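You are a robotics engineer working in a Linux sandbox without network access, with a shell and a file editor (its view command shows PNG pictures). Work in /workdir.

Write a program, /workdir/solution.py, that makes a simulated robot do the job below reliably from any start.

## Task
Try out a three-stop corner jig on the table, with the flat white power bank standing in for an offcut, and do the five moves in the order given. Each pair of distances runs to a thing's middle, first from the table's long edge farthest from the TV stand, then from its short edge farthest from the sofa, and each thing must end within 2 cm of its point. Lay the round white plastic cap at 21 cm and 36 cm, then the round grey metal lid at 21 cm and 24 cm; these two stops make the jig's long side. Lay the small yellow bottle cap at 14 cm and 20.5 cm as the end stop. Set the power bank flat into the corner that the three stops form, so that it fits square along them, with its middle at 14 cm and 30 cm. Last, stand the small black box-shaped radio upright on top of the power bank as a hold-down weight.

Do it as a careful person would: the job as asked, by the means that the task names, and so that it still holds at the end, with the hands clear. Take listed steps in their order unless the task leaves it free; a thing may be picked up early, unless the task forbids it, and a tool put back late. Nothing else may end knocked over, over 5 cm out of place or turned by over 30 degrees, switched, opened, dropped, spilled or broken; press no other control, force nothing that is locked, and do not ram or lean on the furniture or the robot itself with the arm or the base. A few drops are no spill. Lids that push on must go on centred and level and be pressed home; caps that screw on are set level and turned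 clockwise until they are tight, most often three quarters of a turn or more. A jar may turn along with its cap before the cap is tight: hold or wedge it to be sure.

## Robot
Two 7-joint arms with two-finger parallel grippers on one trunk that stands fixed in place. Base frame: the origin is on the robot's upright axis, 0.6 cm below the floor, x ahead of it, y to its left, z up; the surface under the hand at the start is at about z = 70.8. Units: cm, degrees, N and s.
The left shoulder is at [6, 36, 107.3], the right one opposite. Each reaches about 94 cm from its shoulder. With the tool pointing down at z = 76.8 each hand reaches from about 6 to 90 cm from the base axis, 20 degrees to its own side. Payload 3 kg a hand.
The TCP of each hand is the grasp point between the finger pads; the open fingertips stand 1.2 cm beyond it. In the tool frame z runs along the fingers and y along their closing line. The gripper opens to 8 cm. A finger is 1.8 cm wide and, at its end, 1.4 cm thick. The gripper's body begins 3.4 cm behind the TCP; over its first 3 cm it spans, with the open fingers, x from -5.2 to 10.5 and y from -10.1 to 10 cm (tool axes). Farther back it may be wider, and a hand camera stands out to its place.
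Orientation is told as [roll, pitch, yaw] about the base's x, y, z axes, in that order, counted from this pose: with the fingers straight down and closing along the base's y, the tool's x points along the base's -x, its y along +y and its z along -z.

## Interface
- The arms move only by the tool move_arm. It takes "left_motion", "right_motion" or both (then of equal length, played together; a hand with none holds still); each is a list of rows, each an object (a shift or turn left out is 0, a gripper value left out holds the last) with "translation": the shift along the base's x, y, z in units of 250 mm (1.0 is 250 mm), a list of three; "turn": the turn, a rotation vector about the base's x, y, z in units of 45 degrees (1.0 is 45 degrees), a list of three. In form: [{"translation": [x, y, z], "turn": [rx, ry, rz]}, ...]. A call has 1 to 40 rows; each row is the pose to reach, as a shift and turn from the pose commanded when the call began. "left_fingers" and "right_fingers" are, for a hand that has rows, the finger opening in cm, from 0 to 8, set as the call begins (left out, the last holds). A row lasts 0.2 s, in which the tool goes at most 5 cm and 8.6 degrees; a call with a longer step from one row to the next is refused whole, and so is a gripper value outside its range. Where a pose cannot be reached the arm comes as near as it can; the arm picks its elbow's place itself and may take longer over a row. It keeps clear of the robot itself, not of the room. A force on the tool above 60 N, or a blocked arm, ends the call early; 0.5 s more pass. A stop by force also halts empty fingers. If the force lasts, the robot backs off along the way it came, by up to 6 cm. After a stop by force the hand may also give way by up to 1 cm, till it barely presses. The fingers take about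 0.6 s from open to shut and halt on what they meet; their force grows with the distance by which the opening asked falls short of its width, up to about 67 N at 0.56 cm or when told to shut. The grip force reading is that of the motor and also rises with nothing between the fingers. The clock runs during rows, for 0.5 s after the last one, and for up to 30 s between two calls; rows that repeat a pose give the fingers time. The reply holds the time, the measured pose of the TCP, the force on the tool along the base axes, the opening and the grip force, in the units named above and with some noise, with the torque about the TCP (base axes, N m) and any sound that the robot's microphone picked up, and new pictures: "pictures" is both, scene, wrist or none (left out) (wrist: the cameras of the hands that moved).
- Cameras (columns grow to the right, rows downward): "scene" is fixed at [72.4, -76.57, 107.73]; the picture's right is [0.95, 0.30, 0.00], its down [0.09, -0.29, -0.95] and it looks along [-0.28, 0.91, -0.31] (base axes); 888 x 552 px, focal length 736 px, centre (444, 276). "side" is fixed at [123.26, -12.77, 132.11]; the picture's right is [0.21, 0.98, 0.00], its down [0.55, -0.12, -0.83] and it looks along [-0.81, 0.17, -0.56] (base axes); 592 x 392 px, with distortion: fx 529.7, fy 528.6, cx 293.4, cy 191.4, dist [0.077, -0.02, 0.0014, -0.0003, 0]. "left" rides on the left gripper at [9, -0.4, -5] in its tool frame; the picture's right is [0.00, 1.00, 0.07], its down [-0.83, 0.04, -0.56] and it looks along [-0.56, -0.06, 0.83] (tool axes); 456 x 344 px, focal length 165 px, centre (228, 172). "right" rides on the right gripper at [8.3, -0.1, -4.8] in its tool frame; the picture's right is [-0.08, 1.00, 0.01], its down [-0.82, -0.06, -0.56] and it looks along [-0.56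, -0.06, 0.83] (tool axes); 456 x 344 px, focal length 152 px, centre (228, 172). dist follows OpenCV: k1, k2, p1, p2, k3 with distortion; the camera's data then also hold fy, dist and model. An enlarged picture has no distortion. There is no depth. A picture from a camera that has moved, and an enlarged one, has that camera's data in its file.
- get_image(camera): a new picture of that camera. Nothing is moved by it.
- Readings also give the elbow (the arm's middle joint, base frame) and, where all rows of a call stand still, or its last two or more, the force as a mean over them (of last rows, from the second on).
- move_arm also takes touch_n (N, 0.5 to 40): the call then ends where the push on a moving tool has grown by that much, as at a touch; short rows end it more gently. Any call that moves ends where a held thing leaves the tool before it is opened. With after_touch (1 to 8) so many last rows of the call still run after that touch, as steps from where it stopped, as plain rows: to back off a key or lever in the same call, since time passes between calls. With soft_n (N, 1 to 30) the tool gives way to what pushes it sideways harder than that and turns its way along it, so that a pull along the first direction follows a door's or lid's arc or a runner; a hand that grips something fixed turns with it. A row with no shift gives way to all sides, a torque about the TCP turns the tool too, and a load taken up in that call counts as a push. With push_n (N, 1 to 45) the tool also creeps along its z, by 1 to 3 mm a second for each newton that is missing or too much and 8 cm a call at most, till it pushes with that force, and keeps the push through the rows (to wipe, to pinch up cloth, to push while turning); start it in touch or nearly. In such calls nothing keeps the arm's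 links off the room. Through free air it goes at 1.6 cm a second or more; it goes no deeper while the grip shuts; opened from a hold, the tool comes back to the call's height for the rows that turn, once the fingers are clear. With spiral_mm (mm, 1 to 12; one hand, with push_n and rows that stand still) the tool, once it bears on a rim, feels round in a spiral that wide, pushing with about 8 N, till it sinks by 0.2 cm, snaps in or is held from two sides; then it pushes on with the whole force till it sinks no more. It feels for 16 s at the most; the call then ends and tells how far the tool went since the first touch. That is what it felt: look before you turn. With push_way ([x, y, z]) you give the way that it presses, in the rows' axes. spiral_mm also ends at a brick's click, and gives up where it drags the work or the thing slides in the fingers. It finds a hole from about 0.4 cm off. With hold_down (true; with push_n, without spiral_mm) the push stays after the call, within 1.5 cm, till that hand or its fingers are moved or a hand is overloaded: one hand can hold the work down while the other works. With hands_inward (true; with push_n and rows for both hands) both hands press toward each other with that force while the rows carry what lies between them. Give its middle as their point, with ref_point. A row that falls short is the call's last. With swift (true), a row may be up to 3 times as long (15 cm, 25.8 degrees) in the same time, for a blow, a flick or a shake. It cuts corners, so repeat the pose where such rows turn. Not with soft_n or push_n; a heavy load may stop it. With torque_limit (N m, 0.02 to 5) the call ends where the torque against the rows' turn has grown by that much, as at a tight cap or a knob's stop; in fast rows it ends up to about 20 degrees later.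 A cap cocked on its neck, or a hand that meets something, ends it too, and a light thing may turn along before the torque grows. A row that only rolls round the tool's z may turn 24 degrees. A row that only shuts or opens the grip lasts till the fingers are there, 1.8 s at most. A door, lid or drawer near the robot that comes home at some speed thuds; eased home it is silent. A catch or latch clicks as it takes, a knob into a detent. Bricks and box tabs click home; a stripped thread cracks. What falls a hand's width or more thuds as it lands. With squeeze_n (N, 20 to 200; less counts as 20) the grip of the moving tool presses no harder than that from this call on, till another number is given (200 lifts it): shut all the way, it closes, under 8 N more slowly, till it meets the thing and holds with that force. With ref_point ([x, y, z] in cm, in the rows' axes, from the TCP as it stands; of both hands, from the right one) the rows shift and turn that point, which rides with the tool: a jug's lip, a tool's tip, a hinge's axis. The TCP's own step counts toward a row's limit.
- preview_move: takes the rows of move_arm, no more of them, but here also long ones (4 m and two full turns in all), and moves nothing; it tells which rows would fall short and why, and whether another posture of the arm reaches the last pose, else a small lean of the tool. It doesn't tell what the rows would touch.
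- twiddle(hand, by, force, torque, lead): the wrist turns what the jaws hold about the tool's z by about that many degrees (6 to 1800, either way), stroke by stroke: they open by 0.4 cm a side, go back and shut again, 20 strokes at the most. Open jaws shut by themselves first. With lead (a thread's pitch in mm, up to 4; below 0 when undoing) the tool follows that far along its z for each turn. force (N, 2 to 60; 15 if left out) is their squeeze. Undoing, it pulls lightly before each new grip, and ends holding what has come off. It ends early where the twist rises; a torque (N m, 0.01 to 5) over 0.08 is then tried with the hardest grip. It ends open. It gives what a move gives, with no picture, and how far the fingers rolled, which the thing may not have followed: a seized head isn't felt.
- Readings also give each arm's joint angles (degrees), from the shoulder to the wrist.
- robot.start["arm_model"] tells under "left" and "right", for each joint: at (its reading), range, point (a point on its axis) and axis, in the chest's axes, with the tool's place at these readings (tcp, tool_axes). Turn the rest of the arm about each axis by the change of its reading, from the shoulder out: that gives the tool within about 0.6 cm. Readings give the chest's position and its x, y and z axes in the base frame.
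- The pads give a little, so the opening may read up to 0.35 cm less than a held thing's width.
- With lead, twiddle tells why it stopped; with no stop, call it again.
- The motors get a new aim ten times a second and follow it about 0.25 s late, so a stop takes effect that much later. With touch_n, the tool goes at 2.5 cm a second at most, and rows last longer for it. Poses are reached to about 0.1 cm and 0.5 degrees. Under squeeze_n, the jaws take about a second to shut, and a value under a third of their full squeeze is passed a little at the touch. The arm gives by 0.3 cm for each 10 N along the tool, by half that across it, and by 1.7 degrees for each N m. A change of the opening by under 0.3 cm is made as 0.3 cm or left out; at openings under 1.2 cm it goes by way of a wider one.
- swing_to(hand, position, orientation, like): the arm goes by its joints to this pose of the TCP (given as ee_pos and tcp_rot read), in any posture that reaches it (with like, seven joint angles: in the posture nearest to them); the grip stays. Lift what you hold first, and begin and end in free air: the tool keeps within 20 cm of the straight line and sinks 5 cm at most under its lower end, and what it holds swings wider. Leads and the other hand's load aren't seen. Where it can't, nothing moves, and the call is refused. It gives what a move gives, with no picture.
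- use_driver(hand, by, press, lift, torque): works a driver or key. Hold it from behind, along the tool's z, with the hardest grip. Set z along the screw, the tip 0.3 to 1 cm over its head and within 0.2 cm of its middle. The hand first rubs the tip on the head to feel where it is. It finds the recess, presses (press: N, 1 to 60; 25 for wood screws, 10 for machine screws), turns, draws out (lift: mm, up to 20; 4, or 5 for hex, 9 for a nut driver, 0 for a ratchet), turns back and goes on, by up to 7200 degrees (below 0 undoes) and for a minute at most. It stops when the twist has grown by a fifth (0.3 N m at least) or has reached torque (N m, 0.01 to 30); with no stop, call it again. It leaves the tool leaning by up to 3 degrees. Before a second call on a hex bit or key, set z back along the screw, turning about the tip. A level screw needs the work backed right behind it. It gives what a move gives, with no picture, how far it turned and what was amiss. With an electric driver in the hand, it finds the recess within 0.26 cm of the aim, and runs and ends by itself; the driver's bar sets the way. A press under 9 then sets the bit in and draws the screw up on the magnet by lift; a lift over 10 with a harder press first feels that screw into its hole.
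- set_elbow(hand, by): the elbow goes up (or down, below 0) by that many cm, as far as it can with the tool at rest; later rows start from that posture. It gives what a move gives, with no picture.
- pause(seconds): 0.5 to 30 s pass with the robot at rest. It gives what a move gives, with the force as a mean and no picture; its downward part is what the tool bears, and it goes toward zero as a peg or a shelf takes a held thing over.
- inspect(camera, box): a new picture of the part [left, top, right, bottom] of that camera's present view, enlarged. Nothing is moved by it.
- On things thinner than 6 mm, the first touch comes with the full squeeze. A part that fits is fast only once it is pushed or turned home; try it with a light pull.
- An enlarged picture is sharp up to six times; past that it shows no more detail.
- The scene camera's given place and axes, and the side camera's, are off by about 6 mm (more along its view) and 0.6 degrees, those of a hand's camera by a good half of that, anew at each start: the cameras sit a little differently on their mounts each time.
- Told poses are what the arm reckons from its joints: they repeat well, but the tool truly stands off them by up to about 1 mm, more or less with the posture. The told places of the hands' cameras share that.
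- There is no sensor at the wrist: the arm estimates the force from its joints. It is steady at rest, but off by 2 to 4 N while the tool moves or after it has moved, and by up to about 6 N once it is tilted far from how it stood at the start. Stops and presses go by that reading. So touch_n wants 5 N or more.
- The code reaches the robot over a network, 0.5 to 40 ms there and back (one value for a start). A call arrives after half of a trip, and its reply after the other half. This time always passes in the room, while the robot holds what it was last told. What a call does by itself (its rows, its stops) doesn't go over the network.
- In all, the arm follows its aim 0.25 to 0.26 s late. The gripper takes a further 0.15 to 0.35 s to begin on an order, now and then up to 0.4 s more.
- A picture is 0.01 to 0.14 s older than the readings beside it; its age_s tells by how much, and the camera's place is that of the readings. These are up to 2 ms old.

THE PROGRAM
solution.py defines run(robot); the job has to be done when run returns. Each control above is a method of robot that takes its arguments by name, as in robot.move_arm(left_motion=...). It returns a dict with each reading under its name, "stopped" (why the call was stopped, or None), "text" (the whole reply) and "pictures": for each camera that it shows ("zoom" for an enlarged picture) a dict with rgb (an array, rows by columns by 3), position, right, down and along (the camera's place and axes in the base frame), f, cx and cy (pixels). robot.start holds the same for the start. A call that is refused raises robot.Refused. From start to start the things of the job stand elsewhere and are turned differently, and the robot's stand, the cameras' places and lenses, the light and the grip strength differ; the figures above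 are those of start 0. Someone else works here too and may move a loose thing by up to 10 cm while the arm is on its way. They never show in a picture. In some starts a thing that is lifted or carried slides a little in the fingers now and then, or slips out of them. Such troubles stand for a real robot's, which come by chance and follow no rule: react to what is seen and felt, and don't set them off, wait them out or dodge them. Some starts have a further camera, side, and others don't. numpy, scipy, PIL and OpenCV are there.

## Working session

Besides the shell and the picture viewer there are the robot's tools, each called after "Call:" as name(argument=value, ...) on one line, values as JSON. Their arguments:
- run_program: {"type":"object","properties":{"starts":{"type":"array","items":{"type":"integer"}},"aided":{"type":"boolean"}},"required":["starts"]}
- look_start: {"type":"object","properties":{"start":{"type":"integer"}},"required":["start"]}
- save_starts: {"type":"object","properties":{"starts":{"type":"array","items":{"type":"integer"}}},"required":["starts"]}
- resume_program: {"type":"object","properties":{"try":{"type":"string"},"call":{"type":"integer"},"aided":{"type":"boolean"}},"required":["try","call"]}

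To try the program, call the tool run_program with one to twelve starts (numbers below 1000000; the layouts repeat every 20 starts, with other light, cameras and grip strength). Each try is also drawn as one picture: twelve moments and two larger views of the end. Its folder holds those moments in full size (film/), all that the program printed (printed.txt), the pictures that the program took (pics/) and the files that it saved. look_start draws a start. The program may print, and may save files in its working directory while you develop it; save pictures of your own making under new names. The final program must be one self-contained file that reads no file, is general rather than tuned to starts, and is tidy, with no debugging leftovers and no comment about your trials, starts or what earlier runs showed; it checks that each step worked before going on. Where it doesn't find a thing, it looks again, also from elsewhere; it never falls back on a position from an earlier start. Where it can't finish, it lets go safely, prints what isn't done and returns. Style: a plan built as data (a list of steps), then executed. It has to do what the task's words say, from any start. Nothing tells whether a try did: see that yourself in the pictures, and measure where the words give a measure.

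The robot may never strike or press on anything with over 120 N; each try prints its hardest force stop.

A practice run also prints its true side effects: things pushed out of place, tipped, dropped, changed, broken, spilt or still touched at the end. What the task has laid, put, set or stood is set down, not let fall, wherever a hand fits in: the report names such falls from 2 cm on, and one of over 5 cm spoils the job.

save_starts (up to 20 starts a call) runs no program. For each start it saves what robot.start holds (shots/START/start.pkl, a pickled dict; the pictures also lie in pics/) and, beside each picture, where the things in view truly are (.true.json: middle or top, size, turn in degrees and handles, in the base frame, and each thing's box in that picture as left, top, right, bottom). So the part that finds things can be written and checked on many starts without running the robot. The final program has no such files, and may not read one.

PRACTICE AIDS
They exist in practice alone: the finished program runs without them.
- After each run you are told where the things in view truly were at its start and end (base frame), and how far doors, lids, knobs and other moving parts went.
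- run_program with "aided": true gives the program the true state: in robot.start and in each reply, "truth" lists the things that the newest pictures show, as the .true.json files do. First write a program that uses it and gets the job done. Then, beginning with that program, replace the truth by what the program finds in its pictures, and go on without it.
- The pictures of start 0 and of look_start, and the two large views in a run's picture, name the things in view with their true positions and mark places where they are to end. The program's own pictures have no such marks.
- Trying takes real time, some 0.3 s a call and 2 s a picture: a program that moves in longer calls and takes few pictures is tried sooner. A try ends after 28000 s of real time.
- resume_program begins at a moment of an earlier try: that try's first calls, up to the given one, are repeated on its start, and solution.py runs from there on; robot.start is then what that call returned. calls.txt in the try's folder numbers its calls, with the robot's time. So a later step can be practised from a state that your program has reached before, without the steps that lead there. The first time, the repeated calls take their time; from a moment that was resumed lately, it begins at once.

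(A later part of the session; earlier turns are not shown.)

View /workdir/v/extra.png

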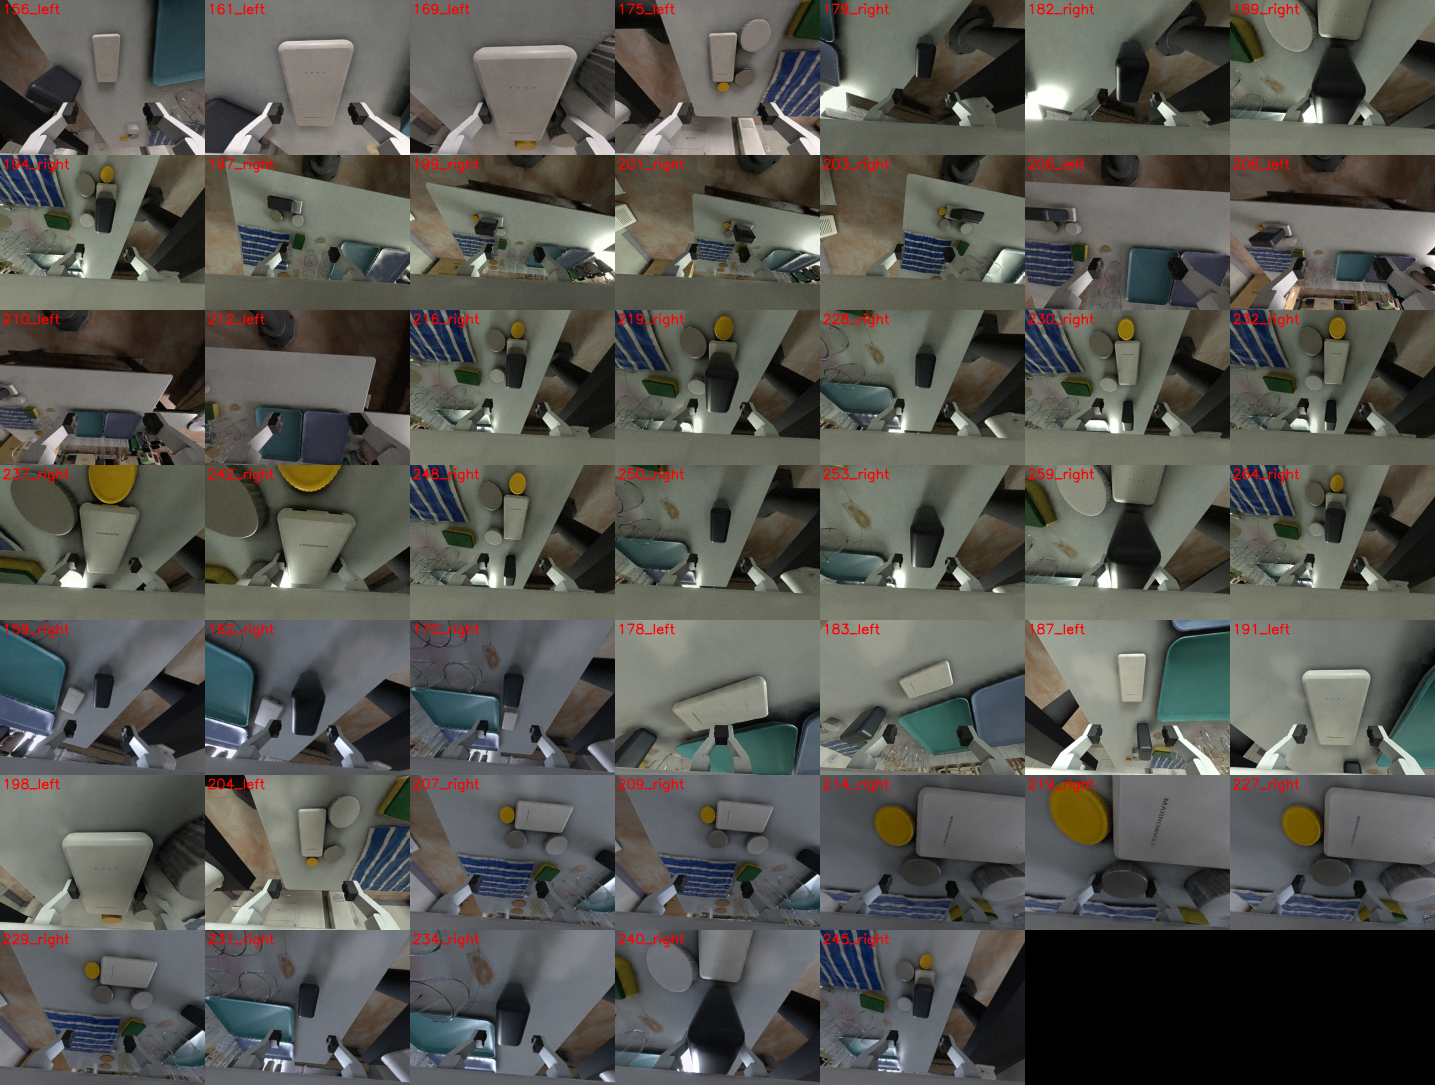

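```bash
cd /workdir && md5sum solution.py && ls && cat mk.sh && cat src/d_job.py
```

```text
c0eabd2efa8386ab27b355f2e86cb0df  solution.py
chk.py
e.py
ed.py
extra.py
extra_old.py
lib.py
mk.sh
mont.py
pics
rooms.sh
rp.txt
runs
score.py
shots
solution.py
src
src_v1
src_v2
start0
summ.py
t1.py
t2.py
t3.py
t4.py
t5.py
t6.py
v
#!/bin/bash
cd /workdir; cat src/a_head.py src/b_see.py src/c_move.py src/d_job.py > solution.py
[ "$1" = final ] || cat src/z_debug.py $1 >> solution.py
python3 -c "import solution"
# ---------------------------------------------------------------- working

TABLE_GUESS = 70.5      # rough height of the top, until it has been touched
LIFT = 1.4              # height at which a load is carried
FLAT_LIFT = 1.7         # ... and a flat one, so that the fingertips clear it should it slip out
MAX_LIFT = 4.5          # rather than lift a load higher, the way is cleared
CLOSE = 2.0             # height of the TCP over a thing's top for a close look
ROCK = 16.0             # pitch by which the hand peels off a cap
TRIES = 12              # moves that one step may take

# Views of the table: the TCP's x, its y to the arm's own side, and the pitch.
SURVEY_POSES = [(60, 12, 20), (40, 10, 0), (38, 38, 0), (58, 42, 20)]
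SURVEY_HEIGHT = 102.0
SURVEY_OFFSETS = (0, 4, -4)

# Views of the yellow cap for calibration: yaw from the easiest, the TCP's offset, its height.
MOUNT_POSES = [(70, (2, 0), 17), (70, (-8, 10), 28), (0, (2, -9), 17), (0, (-7, 0), 17),
               (0, (-3, 10), 20), (-70, (0, -10), 28), (-70, (2, 0), 17)]


class Job:
    """What is known about the table and the things on it, and the ways to change that."""

    def __init__(self, robot, plan):
        self.arms = [Arm(robot, "right"), Arm(robot, "left")]
        self.troubles = (Trouble, robot.Refused)
        self.plan = plan
        self.done = []          # steps that were done at the last look
        self.table = None
        self.things = {}        # where each shape was last seen or put
        self.missing = []       # shapes that the last look didn't find
        self.scenery = []
        self.failed_yaws = []   # hand yaws that have met something since the last good grasp

    # -- looking

    def measured(self, shape):
        return self.things[shape].shape if shape in self.things else shape

    def others(self, shape):
        return [thing for thing in self.things.values() if thing.shape != shape]

    def obstacles(self, shape):
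        return self.others(shape) + self.scenery

    def survey_views(self, offset):
        views = []
        for arm in self.arms:
            for x, y, pitch in SURVEY_POSES:
                xy = np.array([x + offset, (y - 2 * offset) * arm.sign])
                self.travel(arm, arm.pose_at(xy, SURVEY_HEIGHT - 1.5 * abs(offset), 0, pitch))
                views.append(arm.look())
        return views

    def find(self, shape, views, others):
        """Where the views match a shape best, at its last place or elsewhere, and how well."""
        allowed = open_cells(ROOM_CELLS, self.table, others, 0.5)
        guesses = [self.things[shape]] if shape in self.things else []
        for z in {self.table.z, *(guess.z for guess in guesses)}:
            guess, score = search(self.measured(shape), views, self.table, z, ROOM_CELLS, allowed)
            if score > LIKELY:
                guesses.append(guess)
        fits = [refine(guess, views, others) for guess in guesses]
        return max(fits, key=lambda fit: fit[1], default=(None, 0))

    def take_stock(self, views):
        found, self.missing = [], []
        for shape in (RADIO, YELLOW_CAP, POWER_BANK, WHITE_CAP, GREY_LID):
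            thing, match = self.find(shape, views, found)
            if match > SEEN:
                found.append(thing)
                self.things[shape] = thing
            else:
                self.missing.append(shape)
                if thing:
                    self.things.setdefault(shape, thing)
        clutter = Clutter(views, self.table, found)
        self.scenery = [clutter, *find_glasses(views, self.table, clutter, found)]

    def survey(self):
        """Look the table over, again from other places while a thing is missing."""
        for offset in SURVEY_OFFSETS:
            self.take_stock(self.survey_views(offset))
            if not self.missing:
                return

    def seen(self, shape):
        if shape in self.missing:
            raise Trouble(f"can't find the {shape.name}")
        return self.things[shape]

    def confirm(self, view, thing):
        """Find a thing in one view, near where it is thought to be."""
        cells = grid(thing.xy - 12, thing.xy + 12, CELL)
        near = np.linalg.norm(cells - thing.xy, axis=-1) < 3
        guess, score = search(thing.shape, [view], self.table, thing.z, cells, near)
        seen, match = refine(guess, [view], self.others(thing.shape))
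        if score < LIKELY or match < SEEN:
            raise Trouble(f"the {thing.shape.name} isn't where it was thought to be")
        self.things[thing.shape] = seen
        return seen

    # -- getting ready

    def prepare(self):
        """Find the table and the things, touch the top for its height and true up the cameras."""
        for offset in SURVEY_OFFSETS:
            try:
                self.measure_table(self.survey_views(offset), self.table_height)
                z = self.touch_table(self.arms[0])
                self.table = replace(self.table, z=z)
                self.things = {shape: replace(thing, z=z) for shape, thing in self.things.items()}
                for arm in self.arms:
                    self.calibrate(arm)
                views = self.survey_views(offset)
                if self.measure_table(views, z) > SEEN:
                    if RADIO not in self.missing:
                        self.things[RADIO] = fit_size(self.things[RADIO], views)
                    return
            except self.troubles as trouble:
                print(f"Measuring the table: {trouble}")
        raise Trouble("can't make out the table's top and edges")

    def measure_table(self, views, z):
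        """Find the table's corner and the things; give how well the table's edges match."""
        self.table, match = find_table(views, z)
        self.take_stock(views)
        return match

    def touch_table(self, arm):
        """The height at which the fingertips twice meet a bare part of the top."""
        def merit(pose):
            return min(clearance(posed(hand, pose), self.obstacles(None))[0], 6) + pose[1] / 50

        hand = hand_underside(FULL_OPENING)
        spots = self.table.place(grid((10, 12), (20, 45), 3).reshape(-1, 2))
        pose = max((arm.pose_at(xy, self.table.z + FINGERTIP, self.table.yaw) for xy in spots),
                   key=merit)
        self.travel(arm, raised(pose, TRAVEL), fingers=FULL_OPENING)
        arm.go(raised(pose, 4))
        heights = [np.inf]
        while len(heights) < 5 and arm.feel_down(raised(pose, -3.5)):
            heights.append(arm.pose[2] - FINGERTIP)
            arm.go(arm.at_height(arm.pose[2] + 0.8))
            if abs(heights[-1] - heights[-2]) < 0.15:
                return min(heights[-2:])
        raise Trouble("can't feel the table's top")

    def calibrate(self, arm):
        """True up a hand's camera on views of the yellow cap from all round."""
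        for attempt in range(3):
            if attempt or YELLOW_CAP in self.missing:
                self.survey()
            cap, views = self.seen(YELLOW_CAP), []
            for turn, (ahead, aside), height in MOUNT_POSES:
                yaw = arm.easy_yaw(cap.xy) + turn * arm.sign
                xy = arm.nearest(cap.xy + turned((ahead, aside * arm.sign), yaw))
                self.travel(arm, arm.pose_at(xy, self.table.z + height, yaw))
                views.append(arm.look())
            if fit_mount(views, cap):
                return
        print(f"The {arm.side} camera's views don't agree; going by its told place")

    # -- moving

    @property
    def table_height(self):
        return self.table.z if self.table else TABLE_GUESS

    @property
    def travel_height(self):
        return self.table_height + TRAVEL

    def hover_height(self, thing):
        return max(self.travel_height, thing.top + 10)

    def park(self, arm):
        pose = arm.pose_at(np.array([33.0, 52.0 * arm.sign]), SURVEY_HEIGHT, 0)
        if np.abs(arm.pose - pose).max() > 2:
            arm.rise(self.travel_height)
            arm.go(pose)

    def travel(self, arm, pose, **options):
        """Take an empty hand to a pose above everything, with the other arm out of the way."""
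        self.park(next(other for other in self.arms if other is not arm))
        arm.rise(self.travel_height)
        arm.go(pose, **options)

    def hover(self, arm, shape):
        """Bring the open hand over a thing until a look finds it right below; give the grasp."""
        for _ in range(3):
            thing = self.things[shape]
            pose, opening = best_grasp(arm, thing, self.obstacles(shape), not_at=self.failed_yaws)
            over = arm.pose_at(arm.nearest(thing.xy), self.hover_height(thing), pose[3])
            self.travel(arm, over, fingers=opening)
            seen = self.confirm(arm.look(), thing)
            twist = wrapped(seen.yaw - thing.yaw, 180)
            if np.linalg.norm(seen.xy - thing.xy) < 0.6 and abs(twist) < 5:
                return arm.pose_at(seen.xy, pose[2], pose[3] + twist)
        raise Trouble(f"the {shape.name} doesn't stay in one place")

    def reach_down(self, arm, pose, z):
        """Lower the open hand over a grasp pose to height z, stopping at any touch."""
        goal = raised(pose, z - pose[2])
        arm.move(raised(pose, arm.pose[2] - pose[2]), goal, step=0.28, touch_n=8)
        if np.linalg.norm(arm.pose[:3] - goal[:3]) > 0.4:
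            self.failed_yaws.append(pose[3])
            raise Trouble(f"the {arm.side} hand was stopped on its way down")

    def pick(self, arm, shape):
        """Grip a thing, with a last look from just above it; give the grasp pose."""
        for _ in range(2):
            pose = self.hover(arm, shape)
            self.reach_down(arm, pose, self.things[shape].top + CLOSE)
            offset = offset_in_jaws(arm, self.things[shape], reach=5.6)
            if offset is not None and np.linalg.norm(offset) < 0.7:
                break
        self.reach_down(arm, pose, pose[2])
        arm.load = shape
        width = arm.grip(0, squeeze_n=20 if shape.is_round else 45)
        if abs(width - shape.width) > 0.8:
            raise Trouble(f"the fingers shut to {width:.1f} cm on the {shape.name}")
        self.failed_yaws = []
        return pose

    def release(self, arm):
        """Let go of a load that rests on something.

        A thin cap can cling to a pad, so the hand rocks to peel it off and looks whether it stays.
        """
        shape, rest = arm.load, raised(arm.at_height(arm.pose[2]), 0.2)
        arm.grip(arm.reading("grip_width") + (0.5 if shape.is_round else 1.2))
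        arm.load = None
        if not shape.is_round:
            return
        cap = Thing(shape, rest[:2], self.table.z)
        rocked = Rotation.from_euler("y", ROCK, degrees=True).apply(hand_underside(shape.width))
        tall = [o for o in self.obstacles(shape) if o.top > cap.z + MAX_LIFT]
        pitch = ROCK if clearance(posed(rocked, rest), tall)[0] > 0.5 else 0
        for _ in range(4):
            arm.move(rest, rest + (0, 0, 0, 0, pitch), rest, step=0.4, turn=4)
            arm.grip(shape.width + 1.1)
            arm.rise(cap.top + CLOSE)
            if offset_in_jaws(arm, cap, reach=0) is not None:
                return

    def landing(self, goal):
        """The place on the table nearest to a goal where a load comes down clear of all else."""
        def cost(spot):
            room = clearance(spot.foot(), self.others(goal.shape))[0]
            return np.linalg.norm(spot.xy - goal.xy) + 20 * max(1.2 - room, 0)

        shifts = turned(grid((-2, 0), (2.1, 16), 0.5).reshape(-1, 2), self.table.yaw)
        spots = [replace(goal, xy=goal.xy + shift, z=self.table.z) for shift in shifts]
        return min(spots, key=cost)

    def route(self, arm, start, goal):
        """The poses that carry a thing from its grasp to its landing, and the pose there."""
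        thing, obstacles = self.things[goal.shape], self.obstacles(goal.shape)
        landing = self.landing(goal)
        yaw = best_grasp(arm, goal, obstacles, near_yaw=start[3])[0][3]
        end = arm.pose_at(landing.xy, grasp_height(landing), yaw)
        load = Thing(thing.shape, np.zeros(2), thing.z - start[2]).foot()
        points = np.concatenate([hand_underside(thing.shape.width), load])
        lift = FLAT_LIFT if thing.shape.height < FLAT_LIFT else LIFT
        return carry_route(points, start, end, obstacles, self.table, lift), end

    def carry(self, arm, goal):
        """Move a thing to its goal with one arm, and look at it and its neighbours there.

        Before a tight or raised goal the load is rested on the table, which shows whether it
        has slid in the fingers, and only then taken the last short way.
        """
        poses, end = self.route(arm, self.pick(arm, goal.shape), goal)
        arm.go(*poses, step=2)
        arm.set_down(end)
        self.things[goal.shape] = goal
        if np.linalg.norm(end[:2] - goal.xy) > 0.1:
            offset = offset_in_jaws(arm, replace(goal, z=self.table.z), reach=2.4)
            has_slid = offset is not None and abs(offset[0]) > 0.4
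            xy = goal.xy - turned((offset[0], 0), end[3]) if has_slid else goal.xy
            end = arm.pose_at(xy, arm.pose[2] + goal.z - self.table.z, end[3])
            lifted = arm.at_height(end[2] + 1.0)
            arm.go(lifted, lifted, raised(end, 1.0), step=3)
            arm.set_down(end)
        self.release(arm)
        arm.rise(self.hover_height(goal))
        view = arm.look()
        self.confirm(view, goal)
        for other in self.others(goal.shape):
            if np.linalg.norm(other.xy - goal.xy) < 14 and abs(other.top - goal.top) < 3:
                self.confirm(view, other)

    def slide_clear(self, arm, thing):
        """Slide a low thing, under the shut fingertips, to where the open hand can get at it."""
        def merit(shift):
            moved, midway = (replace(thing, xy=thing.xy + share * shift) for share in (1, 0.5))
            room = min(self.grasp_room(arm, moved, obstacles)[0], self.table.marks(moved.xy)[0] - 5)
            scrape = min(clearance(midway.foot(), obstacles)[0], 0)
            return min(room, 2) + 5 * scrape - 0.05 * np.linalg.norm(shift)

        obstacles = self.obstacles(thing.shape)
        shift = max((turned((length, 0), way) for length in (3, 6) for way in range(0, 360, 30)),
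                    key=merit)
        pose = best_grasp(arm, Thing(POINT, thing.xy, thing.top), obstacles)[0]
        self.travel(arm, raised(pose, TRAVEL), fingers=0)
        self.reach_down(arm, pose, pose[2] + CLOSE)
        if offset_in_jaws(arm, thing, reach=0) is None:
            raise Trouble(f"the {thing.shape.name} doesn't show under the fingertips")
        if not arm.feel_down(raised(pose, -1 - thing.shape.height)):
            raise Trouble(f"can't feel the top of the {thing.shape.name}")
        arm.go(arm.pose + (*shift, 0, 0, 0), step=0.4, push_n=10)
        arm.rise(self.travel_height)
        arm.grip(FULL_OPENING)
        self.failed_yaws = []
        self.confirm(arm.look(), replace(thing, xy=thing.xy + shift))

    def recover(self):
        """Put down whatever a hand still holds, and lift both hands clear, open."""
        for arm in self.arms:
            if arm.load and arm.grip(0) > 1:
                for _ in range(2):
                    arm.feel_down(arm.at_height(self.table.z + FINGERTIP))
                self.release(arm)
            arm.rise(self.travel_height)
            if arm.load:
                arm.grip(FULL_OPENING)
                arm.load = None

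    def withdraw(self):
        self.recover()
        for arm in self.arms:
            self.park(arm)

    # -- deciding

    def goal(self, step):
        if step.on is None:
            return self.table.lay(step.shape, step.marks)
        base = self.seen(step.on)
        return Thing(self.measured(step.shape), base.xy, base.top, base.yaw)

    def is_done(self, step):
        """Whether a step's thing is at its goal; once there, it gets slack for the far views."""
        if step.shape in self.missing or step.on in self.missing:
            return False
        thing, goal = self.things[step.shape], self.goal(step)
        within = step.within + 0.5 * (step in self.done)
        square = step.shape.is_round or abs(wrapped(thing.yaw - goal.yaw, 180)) < 5 * within
        return square and np.linalg.norm(thing.xy - goal.xy) < within

    def pending(self):
        self.done = [step for step in self.plan if self.is_done(step)]
        return [step for step in self.plan if step not in self.done]

    def arm_for(self, *things):
        """The arm that reaches all the things best, if one does."""
        def strain(arm):
            return max(abs(np.linalg.norm(t.xy - arm.shoulder) - np.mean(REACH)) for t in things)

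        able = [arm for arm in self.arms if all(arm.reaches(thing.xy) for thing in things)]
        return min(able, key=strain, default=None)

    def free_spot(self, thing, arms, keep_clear=()):
        """A roomy place near a thing that the given arms all reach, off the jig."""
        def merit(spot):
            hands = [posed(hand, [*spot.xy, grasp_height(spot), spot.yaw + turn])
                     for turn in (0, 180)]
            room = min(clearance(np.concatenate([spot.foot(), *hands]), obstacles)[0],
                       clearance(spot.foot(), keep_clear)[0] + 2)
            return min(room, 3) - 0.05 * np.linalg.norm(spot.xy - thing.xy)

        hand = hand_underside(FULL_OPENING)
        obstacles = self.obstacles(thing.shape) + [self.goal(s) for s in self.plan if s.marks]
        spots = [self.table.lay(thing.shape, m) for m in grid((8, 10), (25, 112), 2).reshape(-1, 2)]
        spots = [spot for spot in spots if all(arm.reaches(spot.xy, spare=5) for arm in arms)]
        if not spots:
            raise Trouble(f"there is no place within reach to put the {thing.shape.name} down")
        return max(spots, key=merit)

    def corridor(self, *ends):
        """The room that a low carry needs: round both its ends, and a lane along the near edge."""
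        along = [self.table.marks(end.xy)[1] for end in ends]
        lane = self.table.lay(Shape("lane", np.ptp(along), 20, 1, 0, 0, ""), (10, np.mean(along)))
        return [lane, *(replace(end, shape=end.shape.grown(9)) for end in ends)]

    def grasp_room(self, arm, thing, obstacles):
        """The least gap from a thing and the hand round it to some obstacles, and that obstacle."""
        pose, opening = best_grasp(arm, thing, self.obstacles(thing.shape))
        points = np.concatenate([posed(hand_underside(opening), pose), thing.foot(inset=0.6)])
        return clearance(points, obstacles)

    def is_hemmed_in(self, arm, thing):
        """Whether a low thing has been seen or felt to leave no room for the open hand."""
        room = self.grasp_room(arm, thing, self.obstacles(thing.shape))[0]
        return thing.shape.height < MAX_LIFT and (room < 0 or len(self.failed_yaws) > 2)

    def blocker(self, arm, thing, goal, movable):
        """The movable thing, if any, that crowds the grasp or the goal, or bars a low carry."""
        for end in (thing, goal):
            room, other = self.grasp_room(arm, end, movable)
            if room < 0.4:
                return other
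        start = best_grasp(arm, thing, self.obstacles(thing.shape))[0]
        corridor = self.corridor(thing, goal)
        for other in movable:
            if other.shape.height > MAX_LIFT and clearance(other.foot(), corridor)[0] < 0:
                if self.route(arm, start, goal)[0][:, 2].max() > start[2] + MAX_LIFT:
                    return other
        return None

    def advance(self, goal, fixed):
        """Make the next move toward a goal: clear the way, pass the thing on, or put it there.

        The shapes in `fixed` are not moved out of the way.
        """
        thing = self.seen(goal.shape)
        if not self.arm_for(thing) or not self.arm_for(goal):
            raise Trouble(f"the {thing.shape.name} or its place is out of reach")
        if not self.arm_for(thing, goal):
            goal = self.free_spot(thing, self.arms)
        arm = self.arm_for(thing, goal)
        movable = [o for o in self.others(thing.shape) if o.shape not in fixed and self.arm_for(o)]
        if blocker := self.blocker(arm, thing, goal, movable):
            aside = self.free_spot(blocker, [self.arm_for(blocker)], self.corridor(thing, goal))
            self.advance(aside, [*fixed, thing.shape])
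        elif self.is_hemmed_in(arm, thing):
            self.slide_clear(arm, thing)
        else:
            self.carry(arm, goal)

    def execute(self):
        """Work at the plan's first open step, until a look over the table finds them all done."""
        tries = Counter()
        if self.missing:
            self.survey()
        while pending := self.pending():
            step = pending[0]
            tries[step] += 1
            if step.shape in self.missing:
                raise Trouble(f"can't find the {step.shape.name}")
            if tries[step] > TRIES:
                raise Trouble(f"the {step.shape.name} doesn't get to its place")
            try:
                self.advance(self.goal(step), [s.shape for s in self.plan[:self.plan.index(step)]])
                if not self.pending():
                    self.survey()
            except self.troubles as trouble:
                print(f"Placing the {step.shape.name}: {trouble}")
                self.recover()
                self.survey()


def run(robot):
    job = Job(robot, PLAN)
    try:
        job.prepare()
        job.execute()
    except Exception as trouble:    # whatever it was, a load must still be set down
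        print(f"Stopped: {trouble}")
    try:
        job.withdraw()
    except job.troubles as trouble:
        print(f"The hands couldn't be taken away: {trouble}")
    for step in PLAN:
        if step not in job.done:
            print(f"Not done: placing the {step.shape.name}")
```

```bash
cd /workdir && cat src/a_head.py src/c_move.py
```

```text
"""Lay out a three-stop corner jig, set a power bank into it and weigh it down with a radio.

Lengths are in cm and angles in degrees. Places are in the robot's base frame, but for
"marks": distances from the table's near long edge and from its right-hand short edge.
"""
from collections import Counter
from dataclasses import dataclass, replace
from itertools import product

import cv2
import numpy as np
from scipy import ndimage, optimize
from scipy.spatial.transform import Rotation


# ---------------------------------------------------------------- the job

@dataclass(frozen=True, eq=False)
class Shape:
    """An upright prism with rounded corners (seen from above) and bevelled rims.

    Shapes of one name count as equal, so a measured size can stand in for the usual one.
    """
    name: str
    length: float
    width: float
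    height: float
    corner: float
    bevel: float
    tint: str

    def __eq__(self, other):
        return isinstance(other, Shape) and self.name == other.name

    def __hash__(self):
        return hash(self.name)

    @property
    def is_round(self):
        return self.length == self.width

    def scaled(self, by):
        return replace(self, length=self.length * by, width=self.width * by,
                       height=self.height * by, corner=self.corner * by)

    def grown(self, by):
        return replace(self, length=self.length + 2 * by, width=self.width + 2 * by,
                       corner=self.corner + by)


WHITE_CAP = Shape("white cap", 6.2, 6.2, 3.0, 3.1, 0.1, "pale")
GREY_LID = Shape("grey lid", 6.2, 6.2, 1.4, 3.1, 0.1, "pale")
YELLOW_CAP = Shape("yellow cap", 4.0, 4.0, 1.5, 2.0, 0.15, "yellow")
POWER_BANK = Shape("power bank", 14.0, 6.8, 1.6, 0.7, 0.4, "pale")
RADIO = Shape("radio", 10.0, 5.0, 11.0, 1.0, 1.0, "dark")
GLASS = Shape("glass", 7.8, 7.8, 8.5, 3.9, 0.0, "clear")
POINT = Shape("point", 0.0, 0.0, 0.0, 0.0, 0.0, "")


@dataclass(frozen=True)
class Step:
    """Put a thing at its marks, lengthwise along the table, or else on top of another thing."""
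    shape: Shape
    marks: tuple = None
    on: Shape = None
    within: float = 0.6


PLAN = [
    Step(WHITE_CAP, marks=(21.0, 36.0)),
    Step(GREY_LID, marks=(21.0, 24.0)),
    Step(YELLOW_CAP, marks=(14.0, 20.5)),
    Step(POWER_BANK, marks=(14.0, 30.0)),
    Step(RADIO, on=POWER_BANK, within=1.2),
]


class Trouble(Exception):
    """Something did not go as planned; the message says what."""


# ---------------------------------------------------------------- geometry

def turned(xy, angle):
    c, s = np.cos(np.radians(angle)), np.sin(np.radians(angle))
    return np.asarray(xy, float) @ np.array([[c, s], [-s, c]])


def wrapped(angle, period=360.0):
    return (angle + period / 2) % period - period / 2


def at_height(xy, z):
    xy = np.asarray(xy, float)
    return np.concatenate([xy, np.full(xy.shape[:-1] + (1,), z)], axis=-1)


@dataclass(frozen=True, eq=False)
class Thing:
    """A shape with its middle at xy, its foot at height z and its length along yaw."""
    shape: Shape
    xy: np.ndarray
    z: float
    yaw: float = 0.0

    @property
    def top(self):
        return self.z + self.shape.height

    def ring(self, inset=0.0):
        """The outline as seen from above."""
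        s = self.shape
        angles = np.radians(np.add.outer([0, 90, 180, 270], np.linspace(0.1, 89.9, 10)).ravel())
        out = np.stack([np.cos(angles), np.sin(angles)], axis=1)
        core = np.array([s.length, s.width]) / 2 - s.corner
        return self.xy + turned(np.sign(out) * core + out * (s.corner - inset), self.yaw)

    def foot(self, inset=0.0):
        """Points spread over the underside."""
        rim = resampled(self.ring(inset), 30)[0]
        return at_height(np.concatenate([rim, (rim[::3] + self.xy) / 2]), self.z + 0.01)

    def skin(self):
        """Points whose convex hull is the thing."""
        bevel, rings = self.shape.bevel, []
        for angle in np.radians([0, 30, 60, 90]):
            ring, rise = self.ring(bevel * (1 - np.cos(angle))), bevel * (1 - np.sin(angle))
            rings += [at_height(ring, self.z + rise), at_height(ring, self.top - rise)]
        return np.concatenate(rings)

    def distance(self, xy):
        """Level distance of points from the outline; below zero inside."""
        s = self.shape
        core = np.array([s.length, s.width]) / 2 - s.corner
        q = np.abs(turned(xy - self.xy, -self.yaw)) - core
        return np.linalg.norm(np.maximum(q, 0), axis=-1) + np.minimum(q.max(axis=-1), 0) - s.corner


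@dataclass(frozen=True, eq=False)
class Table:
    """The corner that marks are measured from, the top's height and the short edge's heading."""
    xy: np.ndarray
    z: float
    yaw: float

    def place(self, marks):
        return self.xy + turned(marks, self.yaw)

    def marks(self, xy):
        return turned(xy - self.xy, -self.yaw)

    def lay(self, shape, marks):
        """A shape on the top, at these marks, lengthwise along the long edge."""
        return Thing(shape, self.place(marks), self.z, self.yaw + 90)


def grid(low, high, cell):
    """Points of a level grid, indexed by x and then y."""
    axes = [np.arange(a, b, cell) for a, b in zip(low, high)]
    return np.stack(np.meshgrid(*axes, indexing="ij"), axis=-1)


def resampled(polygon, count, *attached):
    """Evenly spaced points round a polygon, their normals, and attached values at them."""
    closed = [np.concatenate([a, a[:1]]) for a in (polygon, *attached)]
    sides = np.diff(closed[0], axis=0)
    lengths = np.linalg.norm(sides, axis=1) + 1e-9
    run = np.concatenate([[0], np.cumsum(lengths)])
    at = (np.arange(count) + 0.5) * run[-1] / count
    i = np.searchsorted(run, at) - 1
    share = ((at - run[i]) / lengths[i])[:, None]
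    points, *values = [a[i] * (1 - share) + a[i + 1] * share for a in closed]
    return (points, turned(sides[i] / lengths[i, None], -90), *values)


# ---------------------------------------------------------------- moving

FINGERTIP = 1.2         # from the TCP to the fingertips
FULL_OPENING = 8.0
REACH = (27.0, 77.5)    # level distance from the shoulder at which a hand can point down
TRAVEL = 17.0           # height over the table at which an empty hand clears everything


class Arm:
    """One arm. A pose is (x, y, z, yaw, pitch); at yaw 0 the camera is on the robot's side."""

    def __init__(self, robot, side):
        self.robot, self.side, self.reply = robot, side, robot.start
        self.sign = 1 if side == "left" else -1
        self.shoulder = np.array([6.0, 36.0 * self.sign])
        self.mount = np.zeros(6)
        self.load = None    # the shape that the fingers have been shut on

    def reading(self, name):
        return np.array(self.reply[f"{self.side}_{name}"])

    @property
    def rotation(self):
        return Rotation.from_euler("xyz", self.reading("tcp_rot"), degrees=True)

    @property
    def pose(self):
        position, (_, pitch, yaw) = self.reading("ee_pos"), self.reading("tcp_rot")
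        return self.pose_at(position[:2], position[2], yaw, pitch)

    def easy_yaw(self, xy):
        """The yaw at which the last joint is in the middle of its range."""
        dx, dy = xy - self.shoulder
        return np.degrees(np.arctan2(dy, dx)) - 45 * self.sign

    def pose_at(self, xy, z, yaw, pitch=0.0):
        easy = self.easy_yaw(xy)
        return np.array([*xy, z, easy + wrapped(yaw - easy), pitch])

    def reaches(self, xy, spare=0.0):
        return REACH[0] + spare <= np.linalg.norm(xy - self.shoulder) <= REACH[1] - spare

    def nearest(self, xy):
        """The point nearest to xy over which the hand can hover with ease."""
        out = np.linalg.norm(xy - self.shoulder)
        return self.shoulder + (xy - self.shoulder) * np.clip(out, REACH[0] + 5, REACH[1]) / out

    def move(self, *poses, step=4.5, turn=8.0, fingers=None, **options):
        """Go through poses, by `step` cm and `turn` degrees a row; give why it stopped, if so."""
        path = [self.pose]
        for pose in poses:
            change = pose - path[-1]
            count = max(np.linalg.norm(change[:3]) / step, np.linalg.norm(change[3:]) / turn)
            path += list(np.linspace(path[-1], pose, int(count) + 2)[1:])
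        path, per_call = path[1:] + path[-1:], min(40, int(170 / turn))
        for first in range(0, len(path), per_call):
            rows = [self.row(pose) for pose in path[first:first + per_call]]
            if stopped := self.play(rows, fingers, **options):
                return stopped
        return None

    def row(self, pose):
        turn = Rotation.from_euler("xyz", [0, pose[4], pose[3]], degrees=True) * self.rotation.inv()
        return {"translation": ((pose[:3] - self.reading("ee_pos")) / 25).tolist(),
                "turn": (turn.as_rotvec(degrees=True) / 45).tolist()}

    def play(self, rows, fingers, **options):
        if fingers is not None:
            options[f"{self.side}_fingers"] = float(np.clip(fingers, 0, FULL_OPENING))
        self.reply = self.robot.move_arm(**{f"{self.side}_motion": rows}, **options)
        return self.reply["stopped"]

    def go(self, *poses, **options):
        """Move where nothing should be in the way."""
        if stopped := self.move(*poses, **options):
            raise Trouble(stopped)

    def at_height(self, z):
        pose = self.pose
        pose[2], pose[4] = z, 0
        return pose

    def rise(self, z):
        """Go straight up to z, unless the hand is there already."""
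        if self.pose[2] < z - 0.5:
            self.move(self.at_height(z), step=3)

    def feel_down(self, pose):
        """Creep down to a pose; tell whether the hand met something on the way."""
        return self.move(pose, step=0.12, touch_n=6) is not None

    def set_down(self, pose):
        """Lower what the hand holds until it rests on something at about the pose's height."""
        for _ in range(2):
            if self.feel_down(raised(pose, -0.8)) and self.pose[2] < pose[2] + 0.7:
                return
        raise Trouble("the load doesn't come to rest at the height it should")

    def grip(self, opening, **options):
        """Set the fingers, wait for them and give the opening they came to."""
        self.play([{"translation": [0, 0, 0]}] * 5, opening, **options)
        return float(self.reading("grip_width"))

    def look(self):
        picture = self.robot.get_image(camera=self.side)["pictures"][self.side]
        return View(picture, self.reading("ee_pos"), self.rotation.as_matrix() * [-1, 1, -1],
                    self.reading("grip_width"), self.mount)


def raised(pose, by):
    return pose + (0, 0, by, 0, 0)


def offset_in_jaws(arm, thing, reach):
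    """A thing's middle from the TCP, along and across the jaws; None unless it shows there."""
    views, pose = [arm.look()], arm.pose
    fits = [refine(replace(thing, xy=pose[:2] + turned((shift, 0), pose[3])), views)
            for shift in np.arange(-reach, reach + 0.1, 0.8)]
    seen, match = max(fits, key=lambda fit: fit[1] - 0.02 * np.linalg.norm(fit[0].xy - pose[:2]))
    return turned(seen.xy - pose[:2], -pose[3]) if match > 0.5 else None


def hand_underside(opening):
    """Points on the fingers, body, housing, camera and wrist, from the TCP at yaw 0."""
    def slab(x, y, z):
        axes = [np.linspace(a, b, int(abs(b - a) / 1.6) + 2) for a, b in (x, y)]
        return at_height(list(product(*axes)), z)

    parts = [slab((-2.8, 2.8), (-10.2, 10.2), 3.4), slab((3.7, 5.2), (-1.9, 1.9), 3.4),
             slab((-11.3, -4.0), (-2.2, 2.2), 3.4),
             at_height([turned((9.0, 0), angle) for angle in range(0, 360, 15)], 10.5)]
    for side in (-1, 1):
        inner = side * opening / 2
        parts += [slab((-0.9, 0.9), (inner, inner + side * 1.4), -FINGERTIP),
                  slab((-1.0, 1.0), (inner + side * 1.4, inner + side * 2.6), 2.0)]
    return np.concatenate(parts)


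def posed(points, pose):
    """Points given from the TCP at yaw 0, with the hand at a pose."""
    return np.column_stack([turned(points[:, :2], pose[3]), points[:, 2]]) + pose[:3]


def clearance(points, obstacles):
    """The least level gap from points to what stands as high as they are, and that obstacle."""
    gaps = [(o.distance(points[points[:, 2] < o.top, :2]).min(initial=99), o) for o in obstacles]
    return min(gaps, key=lambda pair: pair[0], default=(99, None))


def grasp_height(thing):
    return max(thing.z + FINGERTIP + 0.2, thing.top - 2.4)


def best_grasp(arm, thing, obstacles, near_yaw=None, not_at=()):
    """The pose and opening with the most room for an arm to hold a thing where it stands."""
    easy = arm.easy_yaw(thing.xy)
    liked = easy + 30 * arm.sign if near_yaw is None else near_yaw
    yaws = np.arange(0, 360, 7.5) if thing.shape.is_round else thing.yaw + np.array([0, 180])
    options = []
    for yaw, play in product(yaws, (0.45,) if not_at else (0.55, 1.1, 1.8)):
        pose = arm.pose_at(thing.xy, grasp_height(thing), yaw)
        opening = min(thing.shape.width + play, FULL_OPENING)
        if abs(pose[3] - easy) < 145:
            room = clearance(posed(hand_underside(opening), pose), obstacles)[0]
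            merit = min(room, 0.8) + 0.5 * min(room, 2.5) + 0.4 * (opening - thing.shape.width)
            merit -= abs(pose[3] - liked) / 300 + sum(abs(pose[3] - bad) < 25 for bad in not_at)
            options.append((merit, pose, opening))
    return max(options, key=lambda option: option[0])[1:]


def carry_route(points, start, end, obstacles, table, lift):
    """Poses that take the hand and its load from `lift` above `start` to above `end`.

    The load stays low and over the table: of many ways round, the one that has to rise least
    is taken, and it rises only where something stands in the way.
    """
    def route(corners):
        legs = np.linalg.norm(np.diff(corners, axis=0) * scale, axis=1)
        runs = np.concatenate([[0], np.cumsum(legs)])
        at = np.linspace(0, runs[-1], int(runs[-1] / 1.5) + 2)
        poses = np.column_stack([np.interp(at, runs, column) for column in np.transpose(corners)])
        swept = np.array([posed(points, pose)[:, :2] for pose in poses])
        heights = np.full(len(poses), lowest)
        for obstacle, margin in zip(obstacles, margins):
            needed = (obstacle.distance(swept) < margin) * (obstacle.top + 0.9 - points[:, 2])
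            heights = np.maximum(heights, needed.max(axis=1))
        poses[:, 2] = ndimage.maximum_filter1d(heights, 3)
        overhang = np.maximum(6 - table.marks(poses[:, :2])[:, 0], 0)
        rises = poses[:, 2] - lowest
        return runs[-1] + 25 * rises.max() + 0.5 * rises.sum() + overhang.sum(), poses

    scale, lowest = np.array([1, 1, 0, 0.2, 0]), max(start[2], end[2] - 0.5) + lift
    at_ends = np.concatenate([posed(points, start), posed(points, end)])
    margins = [np.clip(clearance(at_ends, [obstacle])[0] - 0.2, 0.2, 1.5) for obstacle in obstacles]
    first, last = table.marks(start[:2])[1], table.marks(end[:2])[1]
    routes = [route([start, end])]
    yaws = np.linspace(start[3], end[3], 3)
    for lane, lead, yaw, tail in product(range(5, 26, 4), (-0.15, 0, 0.3), yaws, (0.6, 1.0)):
        vias = [(*table.place((lane, first + share * (last - first))), 0, turn, 0)
                for share, turn in ((lead, (start[3] + yaw) / 2), (tail, yaw))]
        routes.append(route([start, *vias, end]))
    return min(routes, key=lambda pair: pair[0])[1]
```

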